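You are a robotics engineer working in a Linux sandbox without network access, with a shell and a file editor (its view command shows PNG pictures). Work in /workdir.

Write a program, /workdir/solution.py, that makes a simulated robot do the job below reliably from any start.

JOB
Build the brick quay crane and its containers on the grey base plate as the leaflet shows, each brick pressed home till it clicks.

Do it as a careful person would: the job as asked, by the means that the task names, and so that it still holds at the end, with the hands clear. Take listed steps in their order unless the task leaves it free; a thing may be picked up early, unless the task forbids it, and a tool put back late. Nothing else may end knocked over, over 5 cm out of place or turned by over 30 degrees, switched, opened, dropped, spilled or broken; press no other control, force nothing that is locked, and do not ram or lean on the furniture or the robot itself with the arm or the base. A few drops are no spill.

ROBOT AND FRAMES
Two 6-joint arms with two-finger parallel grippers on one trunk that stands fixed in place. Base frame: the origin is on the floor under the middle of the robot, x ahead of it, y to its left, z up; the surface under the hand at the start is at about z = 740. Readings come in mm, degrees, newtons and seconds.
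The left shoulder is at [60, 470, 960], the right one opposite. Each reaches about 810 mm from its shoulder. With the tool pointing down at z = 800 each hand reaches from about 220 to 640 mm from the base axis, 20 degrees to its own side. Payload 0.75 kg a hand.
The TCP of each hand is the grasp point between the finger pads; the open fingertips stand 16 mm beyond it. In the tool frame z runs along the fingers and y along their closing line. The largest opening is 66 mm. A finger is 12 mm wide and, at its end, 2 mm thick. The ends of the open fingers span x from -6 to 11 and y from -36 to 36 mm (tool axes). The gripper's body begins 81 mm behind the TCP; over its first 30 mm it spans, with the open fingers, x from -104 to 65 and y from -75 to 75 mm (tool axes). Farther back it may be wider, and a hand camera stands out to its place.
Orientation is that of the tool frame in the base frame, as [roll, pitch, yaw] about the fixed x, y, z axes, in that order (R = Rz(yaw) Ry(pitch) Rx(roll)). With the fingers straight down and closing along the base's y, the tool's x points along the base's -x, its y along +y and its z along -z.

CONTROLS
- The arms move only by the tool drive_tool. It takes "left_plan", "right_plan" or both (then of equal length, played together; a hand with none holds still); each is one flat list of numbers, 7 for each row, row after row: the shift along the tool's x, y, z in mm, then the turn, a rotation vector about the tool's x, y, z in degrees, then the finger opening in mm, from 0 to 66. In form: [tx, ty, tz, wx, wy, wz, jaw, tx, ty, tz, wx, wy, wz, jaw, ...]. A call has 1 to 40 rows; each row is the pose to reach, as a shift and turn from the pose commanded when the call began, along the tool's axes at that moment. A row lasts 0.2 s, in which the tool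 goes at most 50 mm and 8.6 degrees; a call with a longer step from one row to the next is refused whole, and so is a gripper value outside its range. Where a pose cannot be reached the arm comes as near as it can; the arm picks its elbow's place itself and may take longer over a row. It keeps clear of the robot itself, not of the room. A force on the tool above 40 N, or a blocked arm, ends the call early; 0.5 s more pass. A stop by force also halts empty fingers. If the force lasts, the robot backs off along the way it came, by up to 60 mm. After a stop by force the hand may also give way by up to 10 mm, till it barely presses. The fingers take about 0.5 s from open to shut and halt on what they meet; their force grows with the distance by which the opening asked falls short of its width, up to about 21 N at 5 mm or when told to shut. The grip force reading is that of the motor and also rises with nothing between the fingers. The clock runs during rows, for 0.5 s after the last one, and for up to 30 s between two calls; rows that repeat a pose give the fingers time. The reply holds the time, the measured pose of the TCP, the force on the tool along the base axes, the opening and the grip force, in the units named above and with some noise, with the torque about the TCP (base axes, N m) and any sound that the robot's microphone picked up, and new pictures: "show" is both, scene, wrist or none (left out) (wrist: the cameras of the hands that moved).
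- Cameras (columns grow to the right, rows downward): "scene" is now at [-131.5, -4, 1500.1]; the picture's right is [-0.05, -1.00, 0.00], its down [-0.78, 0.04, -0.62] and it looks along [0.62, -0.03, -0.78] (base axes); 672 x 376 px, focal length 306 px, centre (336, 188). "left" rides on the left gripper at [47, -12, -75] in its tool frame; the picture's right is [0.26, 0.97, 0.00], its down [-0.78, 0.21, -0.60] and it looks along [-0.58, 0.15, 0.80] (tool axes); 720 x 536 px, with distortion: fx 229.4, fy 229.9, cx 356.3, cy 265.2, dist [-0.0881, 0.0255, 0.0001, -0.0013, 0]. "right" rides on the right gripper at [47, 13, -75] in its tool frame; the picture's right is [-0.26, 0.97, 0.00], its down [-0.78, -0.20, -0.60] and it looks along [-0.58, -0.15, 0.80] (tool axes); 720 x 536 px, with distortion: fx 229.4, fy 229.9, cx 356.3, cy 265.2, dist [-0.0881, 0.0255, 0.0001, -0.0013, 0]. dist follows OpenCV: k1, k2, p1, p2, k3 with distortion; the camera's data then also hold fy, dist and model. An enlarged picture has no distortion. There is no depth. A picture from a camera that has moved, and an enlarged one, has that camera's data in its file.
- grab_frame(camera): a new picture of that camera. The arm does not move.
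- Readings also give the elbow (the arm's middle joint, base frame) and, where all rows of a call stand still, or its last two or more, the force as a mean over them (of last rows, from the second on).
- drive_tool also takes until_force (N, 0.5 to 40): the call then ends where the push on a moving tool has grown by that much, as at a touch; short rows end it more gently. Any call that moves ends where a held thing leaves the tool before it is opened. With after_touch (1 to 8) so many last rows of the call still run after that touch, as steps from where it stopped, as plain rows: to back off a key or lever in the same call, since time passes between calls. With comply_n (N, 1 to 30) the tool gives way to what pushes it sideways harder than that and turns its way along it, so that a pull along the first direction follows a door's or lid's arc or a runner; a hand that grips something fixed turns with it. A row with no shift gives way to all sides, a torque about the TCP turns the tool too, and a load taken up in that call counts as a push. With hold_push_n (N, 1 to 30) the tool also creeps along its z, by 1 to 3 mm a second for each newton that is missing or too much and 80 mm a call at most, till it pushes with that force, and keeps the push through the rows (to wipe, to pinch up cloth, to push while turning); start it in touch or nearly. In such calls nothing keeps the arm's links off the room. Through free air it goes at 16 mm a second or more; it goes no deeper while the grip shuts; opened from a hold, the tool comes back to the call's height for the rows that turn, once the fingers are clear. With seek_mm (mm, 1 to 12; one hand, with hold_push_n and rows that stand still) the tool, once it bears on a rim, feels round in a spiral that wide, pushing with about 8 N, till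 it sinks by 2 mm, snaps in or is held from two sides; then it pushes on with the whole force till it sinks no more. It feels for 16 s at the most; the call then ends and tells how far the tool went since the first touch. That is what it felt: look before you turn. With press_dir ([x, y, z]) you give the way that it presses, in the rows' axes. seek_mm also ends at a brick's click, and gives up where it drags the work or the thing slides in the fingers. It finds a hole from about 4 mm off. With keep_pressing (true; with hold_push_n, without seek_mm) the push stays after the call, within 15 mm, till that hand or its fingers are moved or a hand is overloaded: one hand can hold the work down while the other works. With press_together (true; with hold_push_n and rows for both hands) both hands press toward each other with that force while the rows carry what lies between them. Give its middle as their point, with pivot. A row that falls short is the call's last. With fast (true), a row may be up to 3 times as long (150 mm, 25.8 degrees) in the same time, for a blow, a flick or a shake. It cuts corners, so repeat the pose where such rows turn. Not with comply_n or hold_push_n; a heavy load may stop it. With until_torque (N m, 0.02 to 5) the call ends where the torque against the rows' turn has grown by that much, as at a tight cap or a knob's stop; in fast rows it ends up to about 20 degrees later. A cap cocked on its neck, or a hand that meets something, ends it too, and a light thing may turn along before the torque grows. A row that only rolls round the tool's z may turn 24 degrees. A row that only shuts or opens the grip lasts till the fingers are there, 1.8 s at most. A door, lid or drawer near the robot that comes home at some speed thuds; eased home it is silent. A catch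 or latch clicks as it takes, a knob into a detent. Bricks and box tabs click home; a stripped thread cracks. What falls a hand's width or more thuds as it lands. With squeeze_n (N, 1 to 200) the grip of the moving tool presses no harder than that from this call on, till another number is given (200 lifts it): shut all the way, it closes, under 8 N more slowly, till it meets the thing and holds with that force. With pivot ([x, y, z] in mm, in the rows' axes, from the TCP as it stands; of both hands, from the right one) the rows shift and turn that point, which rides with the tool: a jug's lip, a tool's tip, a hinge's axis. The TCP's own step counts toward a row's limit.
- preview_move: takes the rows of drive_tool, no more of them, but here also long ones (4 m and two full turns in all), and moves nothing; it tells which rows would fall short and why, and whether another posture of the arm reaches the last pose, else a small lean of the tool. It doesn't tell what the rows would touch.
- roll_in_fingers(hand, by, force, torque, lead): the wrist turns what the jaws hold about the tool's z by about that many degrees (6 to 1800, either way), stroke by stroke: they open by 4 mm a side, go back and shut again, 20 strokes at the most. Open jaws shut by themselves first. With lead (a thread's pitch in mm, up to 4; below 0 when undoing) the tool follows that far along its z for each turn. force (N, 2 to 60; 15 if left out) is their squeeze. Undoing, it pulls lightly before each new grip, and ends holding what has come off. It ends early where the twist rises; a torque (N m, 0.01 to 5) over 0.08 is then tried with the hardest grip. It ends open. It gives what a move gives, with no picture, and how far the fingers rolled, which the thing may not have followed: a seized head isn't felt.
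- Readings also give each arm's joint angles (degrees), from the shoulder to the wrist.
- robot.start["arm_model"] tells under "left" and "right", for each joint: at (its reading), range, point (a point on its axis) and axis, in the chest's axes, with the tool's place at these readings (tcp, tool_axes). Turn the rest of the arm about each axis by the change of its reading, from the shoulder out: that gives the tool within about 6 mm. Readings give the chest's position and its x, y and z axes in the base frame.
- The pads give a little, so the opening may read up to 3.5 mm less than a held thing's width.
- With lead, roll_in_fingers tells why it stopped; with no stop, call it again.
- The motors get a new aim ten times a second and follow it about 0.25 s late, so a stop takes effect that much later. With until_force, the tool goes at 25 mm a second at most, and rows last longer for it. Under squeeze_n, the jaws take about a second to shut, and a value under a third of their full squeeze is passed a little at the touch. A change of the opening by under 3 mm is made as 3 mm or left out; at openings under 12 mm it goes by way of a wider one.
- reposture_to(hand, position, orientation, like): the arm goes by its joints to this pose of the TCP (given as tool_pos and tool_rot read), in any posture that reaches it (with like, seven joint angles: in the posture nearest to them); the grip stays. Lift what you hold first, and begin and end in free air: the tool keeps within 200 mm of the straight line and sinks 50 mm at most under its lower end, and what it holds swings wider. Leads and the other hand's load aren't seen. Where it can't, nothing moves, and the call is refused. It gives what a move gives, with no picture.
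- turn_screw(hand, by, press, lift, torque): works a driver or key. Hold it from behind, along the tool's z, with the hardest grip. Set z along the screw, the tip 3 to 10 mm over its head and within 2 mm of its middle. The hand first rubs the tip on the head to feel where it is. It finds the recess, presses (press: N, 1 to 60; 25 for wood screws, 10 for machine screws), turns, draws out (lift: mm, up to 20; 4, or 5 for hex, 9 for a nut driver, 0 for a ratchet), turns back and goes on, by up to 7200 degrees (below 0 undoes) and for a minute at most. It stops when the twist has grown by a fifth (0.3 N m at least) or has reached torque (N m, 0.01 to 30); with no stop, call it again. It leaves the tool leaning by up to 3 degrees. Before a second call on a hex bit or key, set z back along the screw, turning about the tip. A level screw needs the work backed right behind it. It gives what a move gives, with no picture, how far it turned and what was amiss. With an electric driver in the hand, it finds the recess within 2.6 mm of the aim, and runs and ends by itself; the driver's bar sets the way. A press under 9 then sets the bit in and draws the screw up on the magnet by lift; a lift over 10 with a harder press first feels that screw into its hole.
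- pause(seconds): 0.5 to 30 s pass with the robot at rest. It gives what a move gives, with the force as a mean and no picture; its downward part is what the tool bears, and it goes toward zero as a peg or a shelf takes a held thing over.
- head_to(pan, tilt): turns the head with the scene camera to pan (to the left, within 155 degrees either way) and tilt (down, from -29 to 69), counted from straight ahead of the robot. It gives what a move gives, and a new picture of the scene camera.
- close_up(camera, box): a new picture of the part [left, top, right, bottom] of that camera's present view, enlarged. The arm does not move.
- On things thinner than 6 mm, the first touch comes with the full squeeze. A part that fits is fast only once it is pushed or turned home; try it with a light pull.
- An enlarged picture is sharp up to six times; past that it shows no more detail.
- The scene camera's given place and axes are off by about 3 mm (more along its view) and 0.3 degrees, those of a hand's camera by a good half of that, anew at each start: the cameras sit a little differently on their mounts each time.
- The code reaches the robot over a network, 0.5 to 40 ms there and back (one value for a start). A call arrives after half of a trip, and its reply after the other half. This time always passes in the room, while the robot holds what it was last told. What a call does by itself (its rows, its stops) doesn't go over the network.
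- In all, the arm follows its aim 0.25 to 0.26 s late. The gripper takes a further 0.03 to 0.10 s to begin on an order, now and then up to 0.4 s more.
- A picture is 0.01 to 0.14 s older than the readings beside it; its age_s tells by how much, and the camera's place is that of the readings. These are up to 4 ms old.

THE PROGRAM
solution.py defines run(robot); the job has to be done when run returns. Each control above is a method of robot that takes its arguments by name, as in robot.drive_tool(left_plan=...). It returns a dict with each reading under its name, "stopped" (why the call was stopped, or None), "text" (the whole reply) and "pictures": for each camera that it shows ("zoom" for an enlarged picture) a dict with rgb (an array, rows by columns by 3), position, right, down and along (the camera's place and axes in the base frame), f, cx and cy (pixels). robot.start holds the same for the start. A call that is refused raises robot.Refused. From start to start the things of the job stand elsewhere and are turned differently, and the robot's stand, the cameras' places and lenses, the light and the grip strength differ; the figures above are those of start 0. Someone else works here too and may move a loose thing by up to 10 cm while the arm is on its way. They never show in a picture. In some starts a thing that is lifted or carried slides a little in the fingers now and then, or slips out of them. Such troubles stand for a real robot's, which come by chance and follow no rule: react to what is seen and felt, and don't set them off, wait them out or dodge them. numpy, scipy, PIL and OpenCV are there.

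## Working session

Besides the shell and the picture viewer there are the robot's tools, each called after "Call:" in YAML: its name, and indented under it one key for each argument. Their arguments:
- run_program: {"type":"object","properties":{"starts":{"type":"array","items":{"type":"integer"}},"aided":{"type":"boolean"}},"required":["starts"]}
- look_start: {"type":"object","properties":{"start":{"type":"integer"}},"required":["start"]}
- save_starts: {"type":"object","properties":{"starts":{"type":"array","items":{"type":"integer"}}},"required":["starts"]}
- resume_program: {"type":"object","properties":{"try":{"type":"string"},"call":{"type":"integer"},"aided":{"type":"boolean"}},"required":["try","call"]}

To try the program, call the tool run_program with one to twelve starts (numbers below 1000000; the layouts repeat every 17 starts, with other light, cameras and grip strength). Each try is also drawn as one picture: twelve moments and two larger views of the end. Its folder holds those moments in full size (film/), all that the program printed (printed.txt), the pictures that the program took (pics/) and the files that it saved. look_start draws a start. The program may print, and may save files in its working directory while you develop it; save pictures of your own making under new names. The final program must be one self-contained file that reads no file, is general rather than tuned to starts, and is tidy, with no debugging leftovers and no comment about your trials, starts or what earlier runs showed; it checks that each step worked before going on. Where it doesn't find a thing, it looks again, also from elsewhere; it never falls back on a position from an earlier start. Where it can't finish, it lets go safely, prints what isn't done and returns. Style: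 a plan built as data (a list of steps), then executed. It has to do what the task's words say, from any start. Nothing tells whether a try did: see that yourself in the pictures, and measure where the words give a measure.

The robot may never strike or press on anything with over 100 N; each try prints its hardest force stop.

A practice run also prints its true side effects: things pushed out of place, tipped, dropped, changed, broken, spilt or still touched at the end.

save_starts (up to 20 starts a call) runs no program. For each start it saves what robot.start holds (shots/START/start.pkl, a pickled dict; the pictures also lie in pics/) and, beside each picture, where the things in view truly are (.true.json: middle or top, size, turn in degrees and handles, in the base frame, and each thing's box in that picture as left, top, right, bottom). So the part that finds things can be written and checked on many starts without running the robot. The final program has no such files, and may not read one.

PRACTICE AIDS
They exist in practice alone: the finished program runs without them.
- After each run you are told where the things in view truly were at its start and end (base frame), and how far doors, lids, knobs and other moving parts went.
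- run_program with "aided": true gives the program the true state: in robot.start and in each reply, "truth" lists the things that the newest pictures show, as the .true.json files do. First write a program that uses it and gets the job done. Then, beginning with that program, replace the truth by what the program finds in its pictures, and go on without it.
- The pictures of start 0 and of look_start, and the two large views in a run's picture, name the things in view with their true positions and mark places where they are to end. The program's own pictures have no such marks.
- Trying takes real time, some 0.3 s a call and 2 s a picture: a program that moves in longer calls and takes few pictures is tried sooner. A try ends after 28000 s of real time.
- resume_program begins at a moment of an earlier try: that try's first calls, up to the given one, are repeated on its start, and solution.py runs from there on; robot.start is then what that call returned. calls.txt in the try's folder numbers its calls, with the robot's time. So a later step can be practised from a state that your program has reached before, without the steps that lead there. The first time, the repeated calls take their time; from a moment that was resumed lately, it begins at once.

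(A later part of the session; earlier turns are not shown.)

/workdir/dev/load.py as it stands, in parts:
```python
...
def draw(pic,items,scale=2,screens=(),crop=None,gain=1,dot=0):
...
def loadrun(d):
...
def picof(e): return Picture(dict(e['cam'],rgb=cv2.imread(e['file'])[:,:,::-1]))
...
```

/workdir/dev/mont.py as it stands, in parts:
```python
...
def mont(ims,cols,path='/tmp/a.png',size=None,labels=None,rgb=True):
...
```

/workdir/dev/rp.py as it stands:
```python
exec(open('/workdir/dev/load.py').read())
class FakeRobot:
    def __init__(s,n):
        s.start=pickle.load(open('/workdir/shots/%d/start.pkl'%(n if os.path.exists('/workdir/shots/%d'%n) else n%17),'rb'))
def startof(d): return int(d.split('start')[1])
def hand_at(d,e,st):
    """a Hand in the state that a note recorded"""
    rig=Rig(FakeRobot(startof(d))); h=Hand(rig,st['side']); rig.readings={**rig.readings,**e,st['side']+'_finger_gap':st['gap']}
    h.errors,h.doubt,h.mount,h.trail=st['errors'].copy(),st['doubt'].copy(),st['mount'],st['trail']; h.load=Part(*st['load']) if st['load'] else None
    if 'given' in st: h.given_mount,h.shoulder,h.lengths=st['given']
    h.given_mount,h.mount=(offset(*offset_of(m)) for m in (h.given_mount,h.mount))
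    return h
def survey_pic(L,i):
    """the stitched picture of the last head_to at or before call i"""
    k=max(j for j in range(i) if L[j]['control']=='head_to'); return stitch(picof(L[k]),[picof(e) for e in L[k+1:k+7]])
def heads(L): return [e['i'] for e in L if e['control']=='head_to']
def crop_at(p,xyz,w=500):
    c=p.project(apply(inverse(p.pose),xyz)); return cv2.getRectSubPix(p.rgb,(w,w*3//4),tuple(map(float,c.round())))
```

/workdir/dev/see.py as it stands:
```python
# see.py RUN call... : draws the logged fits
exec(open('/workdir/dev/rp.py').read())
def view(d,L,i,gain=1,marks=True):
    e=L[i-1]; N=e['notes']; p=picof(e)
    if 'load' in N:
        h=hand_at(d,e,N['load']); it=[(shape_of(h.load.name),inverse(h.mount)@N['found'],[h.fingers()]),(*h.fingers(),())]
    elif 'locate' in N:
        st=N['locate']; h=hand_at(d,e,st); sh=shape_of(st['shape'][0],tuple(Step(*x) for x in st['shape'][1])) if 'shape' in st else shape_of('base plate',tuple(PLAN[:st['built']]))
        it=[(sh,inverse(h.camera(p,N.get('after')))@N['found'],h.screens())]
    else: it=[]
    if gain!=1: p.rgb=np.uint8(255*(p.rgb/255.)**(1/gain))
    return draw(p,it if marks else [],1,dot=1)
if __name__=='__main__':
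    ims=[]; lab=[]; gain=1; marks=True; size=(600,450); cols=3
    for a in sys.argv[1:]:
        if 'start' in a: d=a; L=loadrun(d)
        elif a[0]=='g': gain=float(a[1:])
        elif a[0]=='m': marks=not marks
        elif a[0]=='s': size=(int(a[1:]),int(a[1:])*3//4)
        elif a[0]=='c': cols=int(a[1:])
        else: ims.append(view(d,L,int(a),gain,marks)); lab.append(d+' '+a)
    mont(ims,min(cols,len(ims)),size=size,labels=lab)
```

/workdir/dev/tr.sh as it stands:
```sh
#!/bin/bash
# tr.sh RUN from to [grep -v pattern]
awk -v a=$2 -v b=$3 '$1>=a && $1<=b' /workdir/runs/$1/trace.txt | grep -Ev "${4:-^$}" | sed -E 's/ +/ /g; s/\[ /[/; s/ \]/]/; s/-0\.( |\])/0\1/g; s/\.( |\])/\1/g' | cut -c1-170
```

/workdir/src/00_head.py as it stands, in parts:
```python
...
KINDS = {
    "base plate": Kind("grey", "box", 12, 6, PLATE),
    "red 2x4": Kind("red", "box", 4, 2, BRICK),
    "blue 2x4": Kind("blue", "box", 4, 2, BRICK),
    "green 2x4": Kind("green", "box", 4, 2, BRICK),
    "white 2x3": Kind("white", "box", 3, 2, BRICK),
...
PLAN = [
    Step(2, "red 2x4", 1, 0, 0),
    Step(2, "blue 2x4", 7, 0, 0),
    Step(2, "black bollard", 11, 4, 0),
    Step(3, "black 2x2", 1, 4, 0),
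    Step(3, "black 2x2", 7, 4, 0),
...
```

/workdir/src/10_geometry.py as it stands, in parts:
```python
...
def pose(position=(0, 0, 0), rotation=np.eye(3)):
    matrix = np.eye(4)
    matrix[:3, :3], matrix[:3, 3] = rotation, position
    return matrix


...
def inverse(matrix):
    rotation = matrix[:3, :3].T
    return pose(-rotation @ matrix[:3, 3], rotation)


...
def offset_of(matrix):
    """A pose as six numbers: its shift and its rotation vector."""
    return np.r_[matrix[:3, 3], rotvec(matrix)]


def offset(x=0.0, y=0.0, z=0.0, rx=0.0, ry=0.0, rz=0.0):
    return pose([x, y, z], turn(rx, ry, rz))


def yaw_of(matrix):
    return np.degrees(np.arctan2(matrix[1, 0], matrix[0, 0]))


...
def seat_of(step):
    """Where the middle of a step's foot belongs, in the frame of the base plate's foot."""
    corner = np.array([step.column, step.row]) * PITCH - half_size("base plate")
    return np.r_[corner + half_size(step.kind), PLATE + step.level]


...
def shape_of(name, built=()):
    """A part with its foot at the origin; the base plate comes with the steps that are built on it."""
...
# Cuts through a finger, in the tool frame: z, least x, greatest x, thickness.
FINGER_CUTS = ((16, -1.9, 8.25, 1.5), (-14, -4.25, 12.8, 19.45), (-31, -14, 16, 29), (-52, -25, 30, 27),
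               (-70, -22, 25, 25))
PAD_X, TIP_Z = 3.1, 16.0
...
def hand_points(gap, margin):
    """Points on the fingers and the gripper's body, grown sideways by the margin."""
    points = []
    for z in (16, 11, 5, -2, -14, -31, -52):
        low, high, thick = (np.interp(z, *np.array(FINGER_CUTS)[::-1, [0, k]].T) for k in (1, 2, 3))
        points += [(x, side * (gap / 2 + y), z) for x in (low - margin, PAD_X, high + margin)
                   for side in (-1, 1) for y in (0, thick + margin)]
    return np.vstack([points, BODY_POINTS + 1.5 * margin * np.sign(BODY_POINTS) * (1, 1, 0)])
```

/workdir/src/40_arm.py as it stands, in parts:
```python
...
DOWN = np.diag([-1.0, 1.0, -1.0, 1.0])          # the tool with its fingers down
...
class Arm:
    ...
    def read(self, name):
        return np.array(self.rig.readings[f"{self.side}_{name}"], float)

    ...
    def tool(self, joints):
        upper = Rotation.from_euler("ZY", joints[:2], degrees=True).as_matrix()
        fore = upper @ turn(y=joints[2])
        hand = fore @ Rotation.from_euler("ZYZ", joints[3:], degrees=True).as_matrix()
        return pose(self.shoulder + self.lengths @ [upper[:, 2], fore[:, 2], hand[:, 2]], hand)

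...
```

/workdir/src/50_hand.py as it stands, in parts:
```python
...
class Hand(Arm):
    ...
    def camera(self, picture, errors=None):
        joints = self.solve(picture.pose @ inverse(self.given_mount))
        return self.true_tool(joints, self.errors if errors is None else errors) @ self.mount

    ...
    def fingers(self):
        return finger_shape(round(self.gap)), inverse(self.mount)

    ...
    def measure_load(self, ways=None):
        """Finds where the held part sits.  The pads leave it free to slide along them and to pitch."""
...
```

```bash
cd /workdir && cat > /tmp/q.py <<'E'
exec(open('/workdir/dev/rp.py').read())
np.set_printoptions(precision=2)
for d,a,b in (('021_start22',450,482),('021_start24',338,388)):
    L=loadrun(d); hs={h['side']:h for h in [e['notes']['state']['hands'] for e in L if 'state' in e['notes']][0]}
    for e in L[a:b]:
        n=e['notes'].get('descend')
        if n:
            h=hand_at(d,{},hs[n['side']]); row=np.array(list(e['args'].values())[0]).reshape(-1,7)
            print(e['i'],len(row),'cmd',n['cmd'][[1,2,4]],'lag',n['got']-n['cmd'],'miss',(h.tool(n['got'])-h.tool(n['goal']))[:3,3].round(1),'dt %.2f'%(e['t']-L[e['i']-2].get('t',0)),np.round(e[n['side']+'_wrist_force']))
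E
python3 /tmp/q.py
```

```text
453 11 cmd [67.59 28.75 77.98] lag [-0.08  0.57  0.45  0.11  0.03  0.16] miss [ 0.3 -0.2 -0.3] dt 845.70 [-16.  17.   1.]
463 13 cmd [70.53 38.99 65.83] lag [-0.24  0.66  0.4   0.28  0.02 -0.24] miss [-0.3 -1.2  0.6] dt 861.20 [-19.   9.   4.]
465 14 cmd [70.61 38.85 66.01] lag [-0.24  0.25  1.32  0.28 -0.49  0.26] miss [-1.5  0.2 -0.2] dt 864.70 [-19.   8.   3.]
473 12 cmd [70.1  25.51 69.72] lag [-0.07  0.75  0.02  0.24  0.43 -0.04] miss [ 1.6 -0.1  0.3] dt 875.70 [-18.  19.   2.]
476 14 cmd [70.12 25.48 69.96] lag [-0.16  0.7   0.1   0.21  0.28 -0.04] miss [-0.3 -0.9  0.5] dt 880.50 [-10.  11.   2.]
479 14 cmd [70.4  24.94 70.3 ] lag [-0.06  0.48  0.51  0.17  0.23  0.16] miss [-0.   0.8  0.6] dt 884.90 [-18.  18.   0.]
482 14 cmd [70.55 24.61 70.44] lag [-0.1   0.61  0.36  0.25  0.24  0.24] miss [-0.   0.2 -0.1] dt 889.50 [-14.  15.   2.]
347 11 cmd [40.93 84.9  56.27] lag [-0.09  0.07  0.71 -0.13  0.08  0.46] miss [1.2 0.6 0.7] dt 680.00 [-8. -9.  6.]
350 13 cmd [40.97 85.06 56.25] lag [-0.16 -0.48  0.8   0.04  0.01  0.26] miss [0.9 0.7 3.1] dt 684.30 [ -9. -10.  10.]
351 14 cmd [41.39 85.12 56.13] lag [-0.25 -0.92  0.49  0.36  0.45  0.  ] miss [1.1 1.5 4.4] dt 3.40 [-10.  -9.  15.]
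352 14 cmd [41.64 85.23 55.99] lag [-0.24 -1.15  0.41  0.29  0.33 -0.47] miss [1.8 1.7 4.1] dt 3.30 [-10. -11.  19.]
355 14 cmd [42.21 83.44 57.46] lag [-0.4  -1.01  0.91  0.36  0.03 -0.52] miss [ 0.1 -1.5  0.3] dt 696.50 [-10. -11.  16.]
356 14 cmd [42.21 83.39 57.42] lag [-0.26 -0.72  0.41  0.16  0.47 -0.31] miss [0.4 0.3 0.4] dt 3.30 [ -9. -10.  14.]
359 14 cmd [42.96 81.97 58.3 ] lag [-0.25 -0.5   0.03  0.12  0.67 -0.36] miss [1.1 1.  0.3] dt 704.50 [ -9. -10.  14.]
362 14 cmd [43.33 81.25 58.83] lag [-0.26 -0.6   0.24  0.08  0.58  0.29] miss [ 0.2 -0.2  0.3] dt 709.10 [ -9. -12.  13.]
365 14 cmd [44.02 80.02 59.66] lag [-0.27 -0.69  0.33  0.16  0.51  0.15] miss [-0.1 -0.   0.6] dt 713.70 [ -8. -10.  13.]
368 14 cmd [44.38 79.41 59.93] lag [-0.17 -0.81  0.54  0.08  0.4  -0.22] miss [-0.8 -0.1  0.3] dt 718.30 [ -9. -10.  14.]
371 14 cmd [44.55 79.05 60.07] lag [-0.26 -0.77  0.53  0.2   0.27 -0.18] miss [0.1 0.  0.1] dt 722.90 [ -9. -10.  15.]
374 14 cmd [44.95 78.32 60.56] lag [-0.4  -0.87  0.77  0.4   0.05  0.08] miss [ 0.1 -0.7 -0.1] dt 727.60 [-10. -11.  14.]
377 14 cmd [45.37 77.54 60.93] lag [-0.27 -0.31  0.47  0.11  0.12  0.28] miss [ 0.1 -0.1 -3.2] dt 732.20 [-10. -11.  10.]
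380 14 cmd [45.92 77.25 60.66] lag [-0.3  -0.82  0.57  0.25  0.15 -0.48] miss [0.4 0.5 0.5] dt 737.60 [ -9. -11.  15.]
383 14 cmd [46.29 76.55 61.14] lag [-0.32 -1.03  1.05  0.22 -0.21 -0.36] miss [-0.4 -0.8  0.1] dt 742.20 [-7. -8. 14.]
386 14 cmd [46.67 75.82 61.44] lag [-0.29 -0.85  0.72  0.17  0.06 -0.34] miss [0.1 0.1 0.1] dt 746.80 [ -9. -10.  13.]
```

```bash
cd /workdir; dev/tr.sh 021_start24 336 358 calibrate; echo ...; dev/tr.sh 021_start18 93 112 calibrate;  echo ...; dev/tr.sh 021_start22 52 62 calibrate; echo ...;  dev/tr.sh 021_start27 22 34 calibrate
```

```text
 336 locate 0.87 229 [0.1 0.2 0.3 0 -0.1 0]
 337 descend miss [0.6 -0.1 0.8] Fz 2.60
 338 locate 0.86 229 [-0.1 0.1 0.2 0 -0.1 0]
 339 grip 30.40
 341 load 0.76 200 [0.3 0.1 0.2 -0.1 -0.3 0] gap 30.40 over -6.4
 341 fit_on right
 345 locate 0.76 2865 [0.5 0.9 -0.1 0 -0.2 0.1]
 346 load 0.75 200 [0 -0.1 -0.2 -0.1 0.3 -0.1] gap 30.40 over -6.6
 347 descend miss [1.2 0.7 0.8] Fz 5.60
 348 locate 0.72 2537 [-0.1 0.1 0.3 0 -0.2 0]
 349 load 0.74 201 [0 0 0 -0.1 0 -0.1] gap 30.40 over -6.5
 349 rel [-0.2 1.5 4.2 0.2 -0.2 -0.2] miss 1.54
 350 descend miss [1 0.9 3.2] Fz 9.70
 350 rel [-0.8 1.2 7.1 0.4 0.3 0.1] miss 1.42
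 351 descend miss [1.2 1.7 4.4] Fz 15.40
 351 rel [-1.6 1.4 8.3 0.2 0.4 0] miss 2.14
 352 descend miss [1.9 1.9 4.2] Fz 19.20
 353 locate 0.73 2552 [-4.6 -4.2 0.2 0.1 -0.2 -1.2]
 354 load 0.71 201 [0 0 -3.8 0 0.1 -0.1] gap 30.40 over -10.3
 354 rel [3.7 -1.7 4.3 0.5 0.5 1.6] miss 4.32
 355 descend miss [0.1 -1.5 0.4] Fz 15.90
 355 rel [1.4 0 4.3 0.1 0.3 0.1] miss 1.43
 356 descend miss [0.4 0.3 0.4] Fz 14.40
 356 rel [-0.3 0.5 4.3 0 0.1 0.2] miss 0.62
 357 locate 0.73 2525 [-3.1 -3.2 0.2 0.1 -0.2 0]
 358 load 0.70 201 [0 0 -0.1 0 0.3 0] gap 30.40 over -10.4
 358 rel [3.3 -2.5 4.2 0 0.1 0.2] miss 4.19
...
 94 locate 0.71 941 [-0.5 -0.2 -0.3 -0.2 0.1 0]
 95 load 0.73 335 [-0.1 0.1 0.2 0.3 -0.2 0.1] gap 30.40 over -3.9
 96 descend miss [0.1 -0.1 1.1] Fz 7.70
 97 locate 0.63 717 [-0.4 0.6 0 -0.1 -0.1 0.1]
 98 load 0.74 335 [0 0 -0.1 0.1 0 0] gap 30.40 over -3.9
 98 rel [0.1 -0.5 4.4 0.5 0.5 -0.6] miss 0.79
 99 descend miss [1 0.9 -0.3] Fz 6.80
 99 rel [-0.9 1.1 3.6 0.1 0.4 -0.2] miss 1.47
 100 descend miss [0.7 0.9 -0.3] Fz 6.90
 100 rel [-0.9 0.7 3.6 0.2 0.3 -0.4] miss 1.28
 101 descend miss [-0.1 -0.2 0.4] Fz 8.10
 102 locate 0.62 684 [-3.2 3 0.1 -0.2 -0.1 -0.2]
 103 load 0.74 335 [0 0 0 0.1 -0.1 0] gap 30.40 over -3.9
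 103 rel [3.4 -2.8 4.3 0.4 0 0] miss 4.48
 104 descend miss [0.2 0.4 0.4] Fz 8.10
 104 rel [-0.5 0.3 4.3 0.2 0.2 -0.1] miss 0.54
 105 locate 0.61 714 [-1 1 0 -0.1 -0.1 0.1]
 106 load 0.74 335 [0 0 0 0 -0.1 0] gap 30.40 over -3.9
 106 rel [0.4 -0.8 4.4 0.3 0.2 -0.1] miss 0.91
 107 descend miss [0.2 0.1 0.5] Fz 9.90
 107 rel [-0.1 0.2 4.4 0.3 0.3 -0.2] miss 0.32
 108 locate 0.62 708 [-1.3 1 0 -0.1 -0.1 0.1]
 109 load 0.74 335 [0 0 0 0 0 0] gap 30.40 over -3.8
 109 rel [1 -0.8 4.4 0.5 0.3 -0.3] miss 1.35
 110 descend miss [-0.3 0 0.6] Fz 9.10
 111 locate 0.63 708 [-0.7 0.3 0 -0.1 -0.1 0.1]
 112 load 0.74 335 [0 0 0 0 -0.1 0] gap 30.40 over -3.8
 112 rel [0.7 -0.7 4.4 0.2 0.1 0.2] miss 1.06
...
 52 load 0.73 338 [-0.1 0 0.2 0.1 -0.2 0] gap 30.50 over -5.6
 53 descend miss [1.7 -0.3 0.6] Fz 7.10
 54 locate 0.57 674 [-0.3 0 -0.3 -0.2 -0.2 0.2]
 55 load 0.72 338 [0 0 0 -0.1 0 -0.1] gap 30.50 over -5.5
 55 rel [0.6 1.5 4.6 0 0.3 -0.2] miss 1.70
 56 descend miss [1.5 -0.2 0.7] Fz 8.20
 56 rel [0.2 1.5 4.6 0.2 0.2 -0.2] miss 1.62
 57 descend miss [0.6 1.3 0.6] Fz 9.00
 57 rel [-1.3 0.6 4.5 0.1 0.2 -0.2] miss 1.47
 58 descend miss [0.8 1.4 0.6] Fz 10.00
 59 locate 0.55 666 [-2.5 2.2 -0.1 -0.2 -0.2 0]
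 60 load 0.71 338 [0 0 0 0 0.1 0] gap 30.50 over -5.5
 60 rel [1.3 -1.6 4.4 0.3 0.1 0.2] miss 2.19
 61 descend miss [0.4 0.9 0.5] Fz 12.00
 61 rel [-0.9 0.4 4.4 0.2 -0.1 0] miss 0.96
 62 locate 0.56 665 [-2.6 2.3 -0.2 -0.2 -0.2 0.2]
...
 23 locate 0.81 413 [0 0.8 0 0 0.1 0.1]
 24 descend miss [-1.5 -0.1 -0.6] Fz 5.10
 25 locate 0.71 391 [0 0 0.3 0 -0.1 -0.1]
 26 grip 31.60
 28 load 0.32 368 [0 0 0 0 0 0] gap 31.60 over -7.3
 28 put_down left
 31 load 0.50 283 [12.4 0.3 2.3 0 15.9 0] gap 31.60 over -0.2
 32 descend miss [3.3 -2.6 9.4] Fz 25.20
 33 descend miss [0.9 -3.5 9.2] Fz 21.90
 34 descend miss [1.3 -3.7 9.2] Fz 22.20
 34 !!!! put_down something lies where the red 2x4 was to be put down
```

```bash
cd /workdir && for r in 24 28; do a=$(grep "STEP 18" runs/021_start$r/trace.txt | head -1 | awk '{print $1}'); dev/tr.sh 021_start$r $a 2000 'calibrate|descend|locate 0.[5-9]' | awk '/ rel /{if(prev!~/load/){prev=$0;next}} {print; prev=$0}' | head -75 | cut -c1-90; echo; done
```

```text
 679 home True 0.62 191 [0.1 0.2 0 0 0 0.1]
 679 fitted True
 679 == STEP 18 orange lamp t=1342
 679 pick left orange lamp [343 163.8 7.4] lean 0 roll 0 twist -0 open 32 cost 2.6
 687 grip 14.70
 689 load 0.55 38 [0.1 0.4 0 -0.3 0.9 0] gap 14.70 over -3.8
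 689 put_down left
 692 load 0.50 38 [0 0 0 0.1 -0.6 0] gap 14.70 over -3.9
 696 put [280.2 -20.8 150]
 696 pick right orange lamp [280.2 -20.8 165] lean 0 roll 0 twist -0 open 32 cost 0.1
 705 grip 14.70
 707 load 0.55 43 [0.2 -0.2 0 0 -0.4 0] gap 14.70 over -4.6
 707 fit_on right
 710 load 0.62 43 [0 0 0 0 -0.1 0] gap 14.70 over -4.6
 713 load 0.61 41 [0 0 0 0 0.1 0] gap 14.70 over -4.6
 713 rel [0 0.4 3.2 0.1 0 0] miss 0.45
 714 press 11 moved [0.7 0.7 0.1] F [1.8 2.6 12.4]
 715 press 17 moved [0.3 -0.2 -0.6] F [ 6 6.2 21.8]
 716 press 0 moved [-0.2 0.2 -0.2] F [2.5 3.3 -1]
 718 load 0.50 41 [2.8 0.1 -0.4 -0.1 -6.3 0] gap 14.70 over -4.7
 718 rel [2.7 0.7 2.4 0.1 -6.1 -0.2] miss 2.76
 721 load 0.48 41 [0 0 0 0 -0.1 0] gap 14.70 over -4.7
 721 rel [-0.1 -0.4 2.9 0.1 -0.1 -0.2] miss 0.41
 722 press 11 moved [0.6 0.4 -0.1] F [ 5.8 5.8 14.3]
 723 press 17 moved [0.3 -0.2 -0.8] F [ 4.3 7 19.3]
 724 press 0 moved [-0.3 0.1 -0.2] F [3 3.3 -0.3]
 726 load 0.72 63 [-2.7 0.2 3.2 -0.3 -0.7 0] gap 14.70 over -1.4
 726 rel [-3 -0.1 5.1 0 -0.7 0.1] miss 2.96
 729 load 0.73 63 [0 0 0 0 0 0] gap 14.70 over -1.4
 729 rel [0 -0.8 5.1 -0.4 0.3 -0.3] miss 0.79
 732 load 0.71 63 [0 0 0 0 0 0] gap 14.70 over -1.4
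 732 rel [0.2 0.5 5 -0.1 0.2 0.3] miss 0.52
 733 press 11 moved [0.6 -0.2 0.2] F [ 5.6 5.7 14.3]
 734 press 17 moved [-0.1 -0.2 -0.2] F [-0.8 -1.2 19.2]
 735 press 0 moved [-0.3 0.2 -0.2] F [6.8 8.8 -2.3]
 737 load 0.61 63 [-0.1 -0.1 0 -0.4 1.5 0] gap 14.70 over -1.5
 737 rel [0.9 0.5 4.7 -0.3 1.8 0.2] miss 0.98
 740 load 0.67 60 [0 0 0 -0.1 0.3 0] gap 14.70 over -1.5
 740 rel [-0.1 -0.5 1.2 -0.1 0.3 -0.1] miss 0.51
 741 >> ['heard: click']
 741 press 11 moved [0.5 0 -0.2] F [ 1.5 1.2 13]
 742 press 0 moved [-0.3 -0.1 -0.1] F [1.9 1.1 -1.6]
 745 home True 0.70 96 [0.2 -0.1 0 0 0 0]
 745 fitted True
 755 survey plate [401.9 -87.5 -171.9] loose 0 built 19

 523 home True 0.66 197 [-0.1 0 0 0 0 0.1]
 523 fitted True
 523 == STEP 18 orange lamp t=935
 523 pick right orange lamp [539.2 -216.9 122.7] lean 0 roll 0 twist -0 open 32 cost 0.1
 528 grip 14.50
 530 load 0.60 32 [0.7 0 0 -0.2 0.9 0] gap 14.50 over -5.5
 530 fit_on right
 534 load 0.62 32 [0 0 0 0.1 0 0] gap 14.50 over -5.5
 537 load 0.58 36 [-0.7 0.2 0 0 -0.4 0] gap 14.50 over -5.6
 537 rel [-1.4 0.4 5.5 0.6 -0.5 -0.1] miss 1.45
 542 load 0.62 36 [0 0 0 -0.2 -0.5 0] gap 14.50 over -5.6
 542 rel [-0.1 -1.9 5.4 1.2 -0.8 0.1] miss 1.86
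 546 load 0.61 34 [0.4 -0.1 0 -0.1 -0.3 0] gap 14.50 over -5.6
 546 rel [0.9 -1.3 4.6 0.3 -0.4 -0.2] miss 1.56
 549 load 0.52 34 [0.3 0 0 0.2 0.2 0] gap 14.50 over -5.6
 549 rel [0 -0.7 4.1 0.5 0.3 0] miss 0.72
 550 press 11 moved [-1.9 0.2 -0.5] F [3.1 1.5 18]
 551 press 17 moved [-0.2 0 0] F [2.3 2.5 21 ]
 552 press 0 moved [-0.3 0.2 -0.2] F [-3.9 -2.6 -2.2]
 554 load 0.68 34 [-0.1 0.2 1.7 0 -3.4 0] gap 14.50 over -3.7
 554 rel [-0.4 -0.5 5.4 -1.1 -2.8 0.3] miss 0.62
 557 load 0.70 34 [0.1 -0.1 0 0 -0.5 0] gap 14.50 over -3.7
 557 rel [-0.2 -2.5 5.3 1.5 -0.7 -0.5] miss 2.48
 560 load 0.66 34 [0 0 0 0 -0.2 0] gap 14.50 over -3.7
 560 rel [-0.4 -0.3 5.5 0 0 0] miss 0.50
 564 load 0.69 34 [0 0 0 0 0 0] gap 14.50 over -3.7
 564 rel [-0.3 -4 5.4 0.7 0 -0.2] miss 3.97
 568 locate 0.48 1962 [-1.4 4.8 0.9 -1 0.1 0.1]
 569 load 0.70 36 [0 0 0 0 -0.2 0] gap 14.50 over -3.7
 569 rel [0.2 -3.3 5.5 0.6 0 0.3] miss 3.32
 572 load 0.71 36 [0 0 0 0 -0.1 0] gap 14.50 over -3.7
 572 rel [-0.5 0.1 5.9 0.7 0.1 0] miss 0.55
 574 locate 0.45 1932 [0 0.7 0.7 -0.9 0.1 0]
 575 load 0.70 35 [0 0 0 0 -0.1 0] gap 14.50 over -3.7
 575 rel [-0.2 0.5 5.6 0.6 0.3 -0.1] miss 0.54
 578 load 0.67 35 [0 0 0 0 0 0] gap 14.50 over -3.7
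 578 rel [1.1 -0.4 5.3 0.7 0.1 -0.1] miss 1.16
 580 locate 0.47 1943 [-0.7 1.3 0.7 -1 0.1 -0.1]
 581 load 0.65 35 [0 0 0 0 -0.1 0] gap 14.50 over -3.7
 581 rel [-0.2 -0.6 5.5 0.7 0 0.2] miss 0.64
 585 load 0.69 36 [0 0 0 0 0 0] gap 14.50 over -3.7
 585 rel [-1.9 -3.3 5.3 0.7 0.2 -0.3] miss 3.83
 588 locate 0.46 1954 [-0.7 2.8 0.8 -1 0.1 0.1]
 589 load 0.72 36 [0 0 0 0 0 0] gap 14.50 over -3.7
 589 rel [-0.4 -1.8 5.6 0.7 0 0.1] miss 1.80
 591 locate 0.47 1938 [0.2 1.4 0.9 -1 0 0]
 592 load 0.72 36 [0 0 0 0 0 0] gap 14.50 over -3.7
 592 rel [0.2 0.2 5.3 0.5 0 -0.1] miss 0.31
 593 press 11 moved [-0.6 0.3 -0.1] F [-1.1 -0.1 17]
 594 press 17 moved [-3.2 0 -0.5] F [-4.6 -2 21.1]
 595 press 0 moved [-0.2 0.1 0] F [-5.1 -2 -0.5]
 597 load 0.69 36 [0 0 0 0 -0.1 0] gap 14.50 over -3.7
 597 rel [-0.2 -1.1 5.4 -1.5 0.3 0.1] miss 1.10
 600 load 0.68 36 [0 0 0 0 0 0] gap 14.50 over -3.7
 600 rel [-1.8 -3 5.2 2 -0.2 -0.4] miss 3.51
 603 load 0.71 36 [0 0 0 0 0 0] gap 14.50 over -3.7
 603 rel [0.6 -0.3 5.2 0.1 0.3 -0.1] miss 0.72
 606 locate 0.44 1951 [-0.5 2.1 1.2 -0.9 0 0.2]
 607 load 0.73 36 [0 0 0 0 0.2 0] gap 14.50 over -3.7
 607 rel [0.3 -1.2 5.4 1 0.2 -0.1] miss 1.28
 610 locate 0.49 1952 [-0.4 2.2 0.9 -0.9 0.1 -0.1]
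 611 load 0.71 36 [0 0 0 0 -0.1 0] gap 14.50 over -3.7
 611 rel [-0.7 -1.3 5.4 0.7 -0.1 0.2] miss 1.43
 613 locate 0.46 1926 [0 1 0.9 -0.9 0 0]
 614 load 0.73 36 [0 0 0 0 0 0] gap 14.50 over -3.7
 614 rel [0.3 0.2 5.3 0.8 0.3 0] miss 0.38
 615 press 11 moved [-0.9 0.1 -0.3] F [-3.3 -1.1 16.4]
 616 press 17 moved [-1.7 0.1 0.1] F [-2.4 -1.1 21.8]
 617 press 0 moved [-1 -0.5 -0.5] F [-2.5 -0.1 -1.5]
 619 load 0.74 36 [0 0 0 0 -0.1 0] gap 14.50 over -3.7
 619 rel [1.1 -0.9 5.2 -1.3 0.6 0.1] miss 1.42
 622 load 0.71 36 [0 0 0 0 0 0] gap 14.50 over -3.7
 622 rel [-1.5 -3 5.3 1.7 -0.1 -0.4] miss 3.33
 627 load 0.71 36 [0 0 0 0 -0.1 0] gap 14.50 over -3.7
 627 rel [-0.8 -4.6 5.2 1.2 -0.1 -0.5] miss 4.71
```

```bash
cd /workdir && python3 dev/see.py s400 c4 021_start24 707 713 718 726 021_start28 530 549 554 592 021_start26 160 229 021_start27 28 31
```

```text
(no output)
```

View /tmp/a.png

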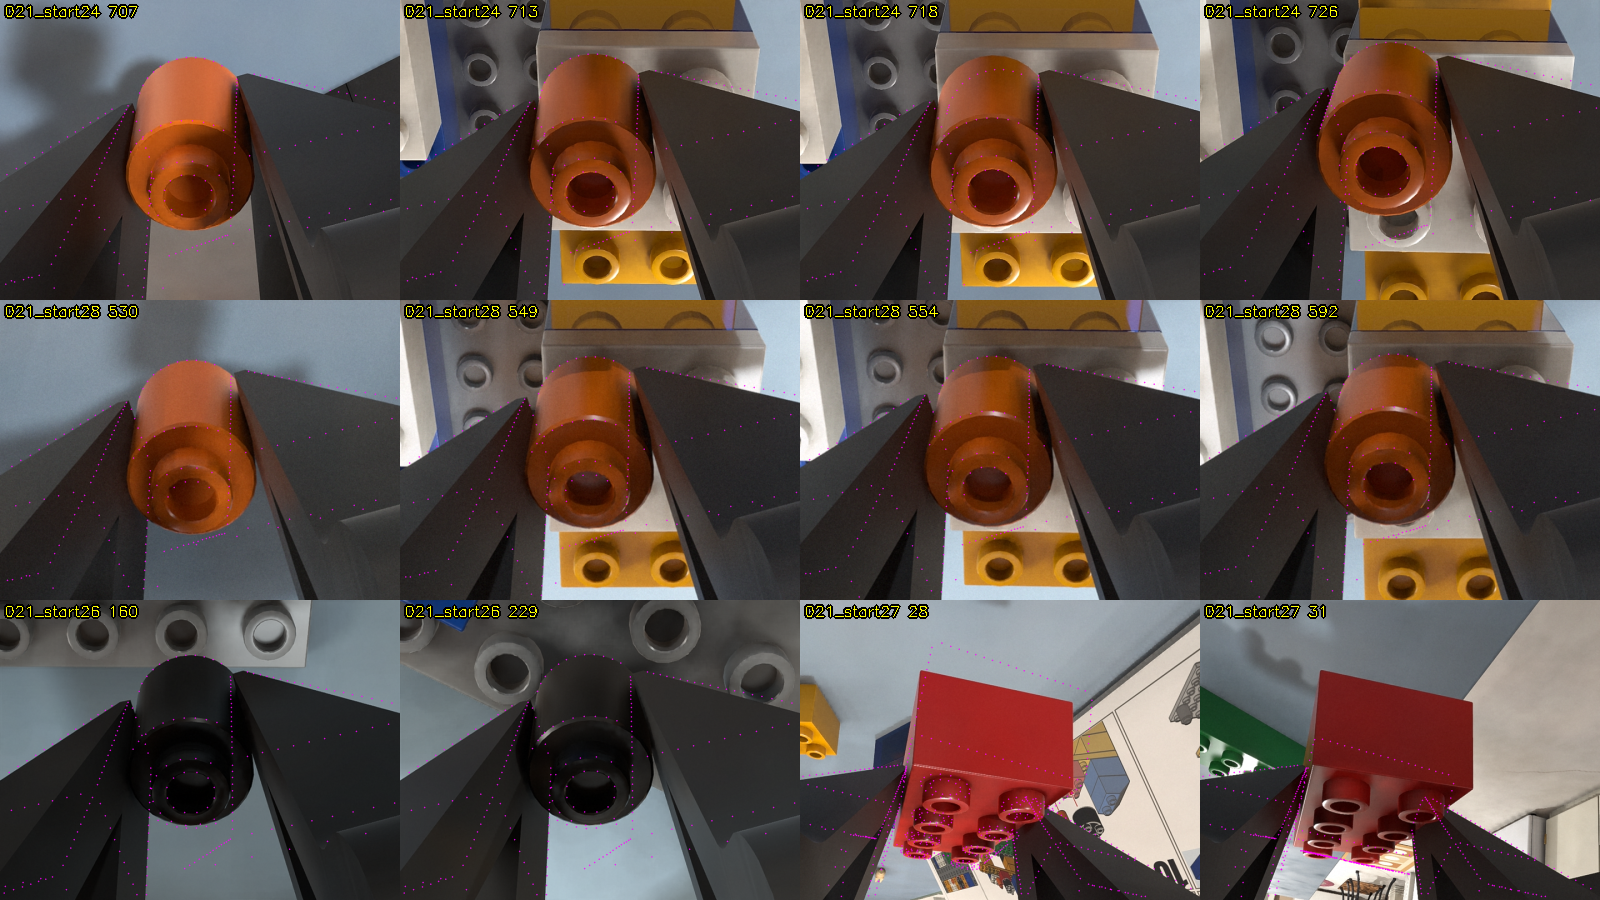

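```bash
cd /workdir && python3 - <<'E'
s=open('src/10_geometry.py').read()
s=s.replace("(-52, -25, 30, 27),\n               (-70, -22, 25, 25))","(-52, -25, 19, 27),\n               (-70, -22, 21, 25))").replace("(-31, -14, 16, 29)","(-31, -14, 15.4, 29)")
s=s.replace('''    points = []
    for z in (16, 11''','''    points = [(30 + margin, side * (gap / 2 + 27), -52) for side in (-1, 1)]        # the fingers' knuckles
    for z in (16, 11''')
open('src/10_geometry.py','w').write(s)
E
cat > dev/t17.py <<'E'
# re-measures loads of narrow parts along the logged sequence
exec(open('/workdir/dev/rp.py').read())
np.set_printoptions(precision=1)
ims=[];lab=[]
for d in sys.argv[1:]:
    L=loadrun(d); load=None; plate=None; n=0
    for e in L:
        N=e['notes']
        if 'state' in N: step=PLAN[N['state']['built']]
        if 'locate' in N and N['locate']['shape'][0]=='base plate' and 'found' in N: plate=(N['found'],N['after'])
        if 'locate' in N and N['locate']['shape'][0]!='base plate': load=None; plate=None; n=0
        if 'load' in N and KINDS[N['load']['load'][0]].width==1 and n<9:
            h=hand_at(d,e,N['load']); p=picof(e); h.look_at_load=lambda:p; n+=1
            if load: h.load=load
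            f=h.measure_load(); load=h.load
            o='%s %d %s %.2f %d load %s'%(d[4:],e['i'],load.name[-4:],f.score,f.count,offset_of(DOWN@load.pose@offset(rz=-yaw_of(DOWN@load.pose)))[:5])
            if plate:
                r=inverse(plate[0]@pose(seat_of(step)))@h.camera(p,plate[1])@inverse(h.mount); 
                o+=' rel %s old %s'%((r@load.pose)[:3,3],(r@N['found'])[:3,3])
            print(o); ims.append(draw(p,[(shape_of(load.name),inverse(h.mount)@load.pose,[h.fingers()]),(*h.fingers(),())],1,dot=2)); lab.append(d+' %d'%e['i'])
mont(ims[:24],6,size=(280,210),labels=lab[:24])
E
python3 dev/t17.py 021_start24 021_start28 021_start26 | head -50
```

```text
start24 81 lard 0.53 51 load [ -1.8   0.4 -23.3  -0.1  -0.3]
start24 85 lard 0.55 56 load [ -1.9   0.3 -24.6   0.1  -0.7]
start24 98 lard 0.56 48 load [ -4.4  -0.1 -22.4  -0.    6.4]
start24 101 lard 0.65 48 load [ -4.4  -0.1 -22.4   0.1   7. ] rel [-2.  -2.  37.9] old [-2.  -2.1 37.9]
start24 104 lard 0.56 48 load [ -4.5  -0.1 -22.4   0.2   7.1] rel [ 0.8 -1.1  3.8] old [ 0.8 -1.2  3.8]
start24 107 lard 0.56 48 load [ -4.4  -0.1 -22.4   0.1   7.1] rel [ 0.2 -0.4  2.7] old [ 0.2 -0.4  2.7]
start24 689 lamp 0.56 56 load [ -2.4   0.4 -19.9  -0.1   1.1]
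start24 692 lamp 0.57 56 load [ -2.4   0.4 -19.9  -0.2   1.2]
start24 707 lamp 0.59 54 load [ -3.1  -0.2 -20.6  -0.1   1. ]
start24 710 lamp 0.57 54 load [ -3.1  -0.2 -20.6  -0.2   1.1] rel [-1.5  1.3 29.7] old [-1.5  1.3 29.7]
start24 713 lamp 0.57 53 load [ -3.1  -0.2 -20.6  -0.2   1. ] rel [-0.2  0.5  3.2] old [-0.1  0.4  3.2]
start24 718 lamp 0.59 53 load [ -2.6  -0.3 -21.1  -0.5  -0.3] rel [0.1 0.5 2.3] old [2.4 1.3 2.4]
start24 721 lamp 0.59 53 load [ -2.6  -0.3 -21.1  -0.6  -0.2] rel [-2.3 -1.3  3. ] old [-0.  -0.4  2.9]
start24 726 lamp 0.65 57 load [ -2.3  -0.3 -20.5  -0.5  -5.6] rel [-2.2 -1.1  2.6] old [-2.8 -0.9  5.1]
start24 729 lamp 0.63 57 load [ -2.3  -0.3 -20.5  -0.5  -5.6] rel [ 1.3 -0.9  2.6] old [ 0.7 -0.6  5.1]
start24 732 lamp 0.64 57 load [ -2.3  -0.3 -20.5  -0.4  -5.6] rel [1.2 0.4 2.5] old [0.7 0.7 5. ]
start24 737 lamp 0.65 56 load [ -2.4  -0.3 -20.4  -0.5  -3.9] rel [1.2 0.5 2.3] old [0.7 0.7 4.7]
start28 89 lard 0.54 52 load [ -2.1   0.1 -21.9  -0.1  -0.6]
start28 92 lard 0.54 52 load [ -2.1   0.1 -21.9  -0.1  -0.8] rel [-0.5  2.7 40.8] old [-0.5  2.7 40.8]
start28 95 lard 0.50 51 load [ -2.1   0.1 -21.9  -0.2  -0.6] rel [-0.   0.1  3.3] old [-0.   0.1  3.3]
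start28 530 lamp 0.52 48 load [ -1.6  -0.  -21.6  -0.2   0.7]
start28 534 lamp 0.61 48 load [ -1.2  -0.2 -22.8  -0.    1.2] rel [-1.2  2.  40.7] old [-1.6  2.1 41.9]
start28 537 lamp 0.59 53 load [ -1.2  -0.2 -24.8   0.1   1.2] rel [-0.2 -0.   2.4] old [-1.4  0.   5.5]
start28 542 lamp 0.54 52 load [ -1.3  -0.3 -24.8   0.1   2.1] rel [ 1.6 -1.9  2.3] old [ 0.4 -1.8  5.4]
start28 546 lamp 0.56 51 load [ -1.1  -0.3 -24.1   0.3   1.7] rel [ 2.  -1.1  2.1] old [ 1.2 -1.   4.6]
start28 549 lamp 0.49 51 load [ -0.7  -0.3 -24.1   0.5   0.6] rel [ 1.1 -0.8  1.7] old [ 0.2 -0.7  4.1]
start28 554 lamp 0.62 51 load [ -0.6  -0.2 -23.    0.5  -1.5] rel [ 0.8 -0.8  2.4] old [-0.2 -0.6  5.4]
start28 557 lamp 0.58 50 load [ -0.5  -0.2 -23.    0.6  -2.1] rel [ 1.3 -2.5  2.2] old [ 0.4 -2.4  5.3]
start28 560 lamp 0.57 51 load [ -0.5  -0.2 -23.    0.4  -2.1] rel [ 0.5 -0.5  2.5] old [-0.4 -0.4  5.5]
start26 139 lard 0.56 57 load [ -2.5   0.3 -23.1   0.   -0.3]
start26 141 lard 0.53 56 load [ -2.5   0.3 -23.1   0.1  -0.3]
start26 156 lard 0.57 53 load [ -2.6   0.2 -20.7  -0.1  -1. ]
start26 160 lard 0.63 53 load [ -2.6   0.1 -20.7  -0.2  -1. ] rel [-1.7  1.9 37.8] old [-1.7  1.8 37.8]
start26 163 lard 0.57 53 load [ -2.6   0.1 -20.7  -0.3  -1. ] rel [ 0.1 -1.1  5.2] old [ 0.1 -1.1  5.2]
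start26 166 lard 0.53 53 load [ -2.6   0.1 -20.7  -0.3  -1. ] rel [-0.8 -1.8  5.3] old [-0.8 -1.8  5.3]
start26 170 lard 0.52 53 load [ -2.6   0.  -20.7  -0.5  -1.1] rel [ 1.2 -6.7  5.1] old [ 1.2 -6.8  5.2]
start26 175 lard 0.56 53 load [ -2.5   0.  -20.7  -0.7  -0.8] rel [1.8 0.7 4.7] old [1.8 0.7 4.8]
start26 189 lard 0.61 53 load [ -1.7  -0.3 -23.   -0.4   1.5] rel [-347.5 -123.9   51.4] old [-347.  -123.3   53.8]
start26 201 lard 0.56 53 load [ -3.1   0.2 -19.8  -0.1  -1. ]
start26 205 lard 0.58 53 load [ -3.1   0.2 -19.8  -0.2  -1. ] rel [-2.9  3.6 38.4] old [-2.9  3.6 38.4]
start26 208 lard 0.56 53 load [ -3.1   0.2 -19.9  -0.2  -1. ] rel [-0.8 -0.5  5.6] old [-0.8 -0.5  5.6]
start26 212 lard 0.50 53 load [ -3.1   0.2 -19.9  -0.3  -0.9] rel [ 0.5 -5.4  5.8] old [ 0.5 -5.4  5.9]
start26 215 lard 0.56 53 load [ -3.1   0.2 -19.9  -0.4  -1. ] rel [-0.7 -3.2  5.8] old [-0.7 -3.2  5.8]
start26 220 lard 0.58 53 load [ -3.1   0.1 -19.9  -0.5  -1.3] rel [-1.3  1.   5.5] old [-1.4  1.   5.6]
start26 223 lard 0.58 53 load [ -3.    0.1 -19.9  -0.6  -1.4] rel [ 0.3 -5.5  5.6] old [ 0.3 -5.5  5.6]
start26 226 lard 0.56 53 load [ -3.    0.1 -19.9  -0.7  -1.5] rel [ 0.7 -4.5  5.5] old [ 0.7 -4.5  5.6]
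start26 229 lard 0.63 53 load [ -3.    0.1 -19.9  -0.7  -1.5] rel [-1.8 -3.6  5.6] old [-1.8 -3.6  5.7]
start26 276 lard 0.60 52 load [ -2.3   0.2 -19.5  -0.2  -1.7]
start26 280 lard 0.64 52 load [ -2.3   0.2 -19.5  -0.2  -1.8] rel [-1.3  2.8 38.2] old [-1.3  2.8 38.2]
start26 283 lard 0.61 52 load [ -2.3   0.2 -19.5  -0.3  -1.9] rel [-0.2 -1.7  5.9] old [-0.2 -1.7  6. ]
```

View /tmp/a.png

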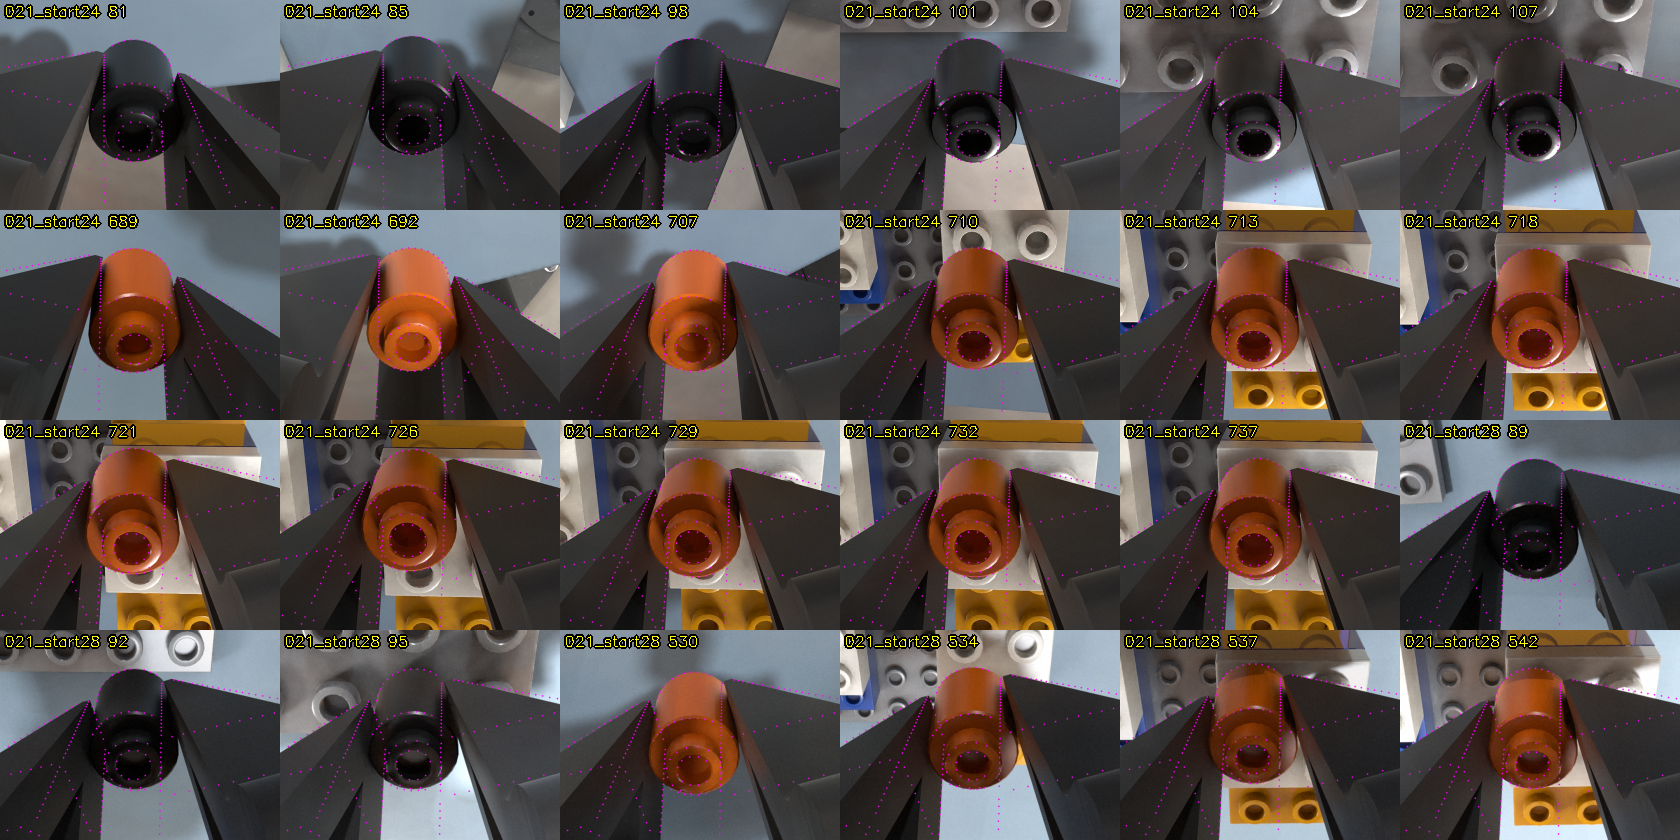

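```bash
cd /workdir && cat > /tmp/q.py <<'E'
exec(open('/workdir/dev/rp.py').read())
d='021_start24'; L=loadrun(d); ims=[];lab=[]
want=[0,14.7,30.4,66]
for g in want:
    es=[e for e in L if 'locate' in e['notes'] and e['notes']['locate']['side']=='right' and abs(e['notes']['locate']['gap']-g)<1]
    e=es[0]; h=hand_at(d,e,e['notes']['locate']); p=picof(e); p.rgb=np.uint8(255*(p.rgb/255.)**.45)
    ims.append(draw(p,[(*h.fingers(),())],2)[400:,250:1190]); lab.append('%d gap %.1f'%(e['i'],h.gap))
mont(ims,2,size=(940,672),labels=lab)
E
python3 /tmp/q.py
```

```text
(no output)
```

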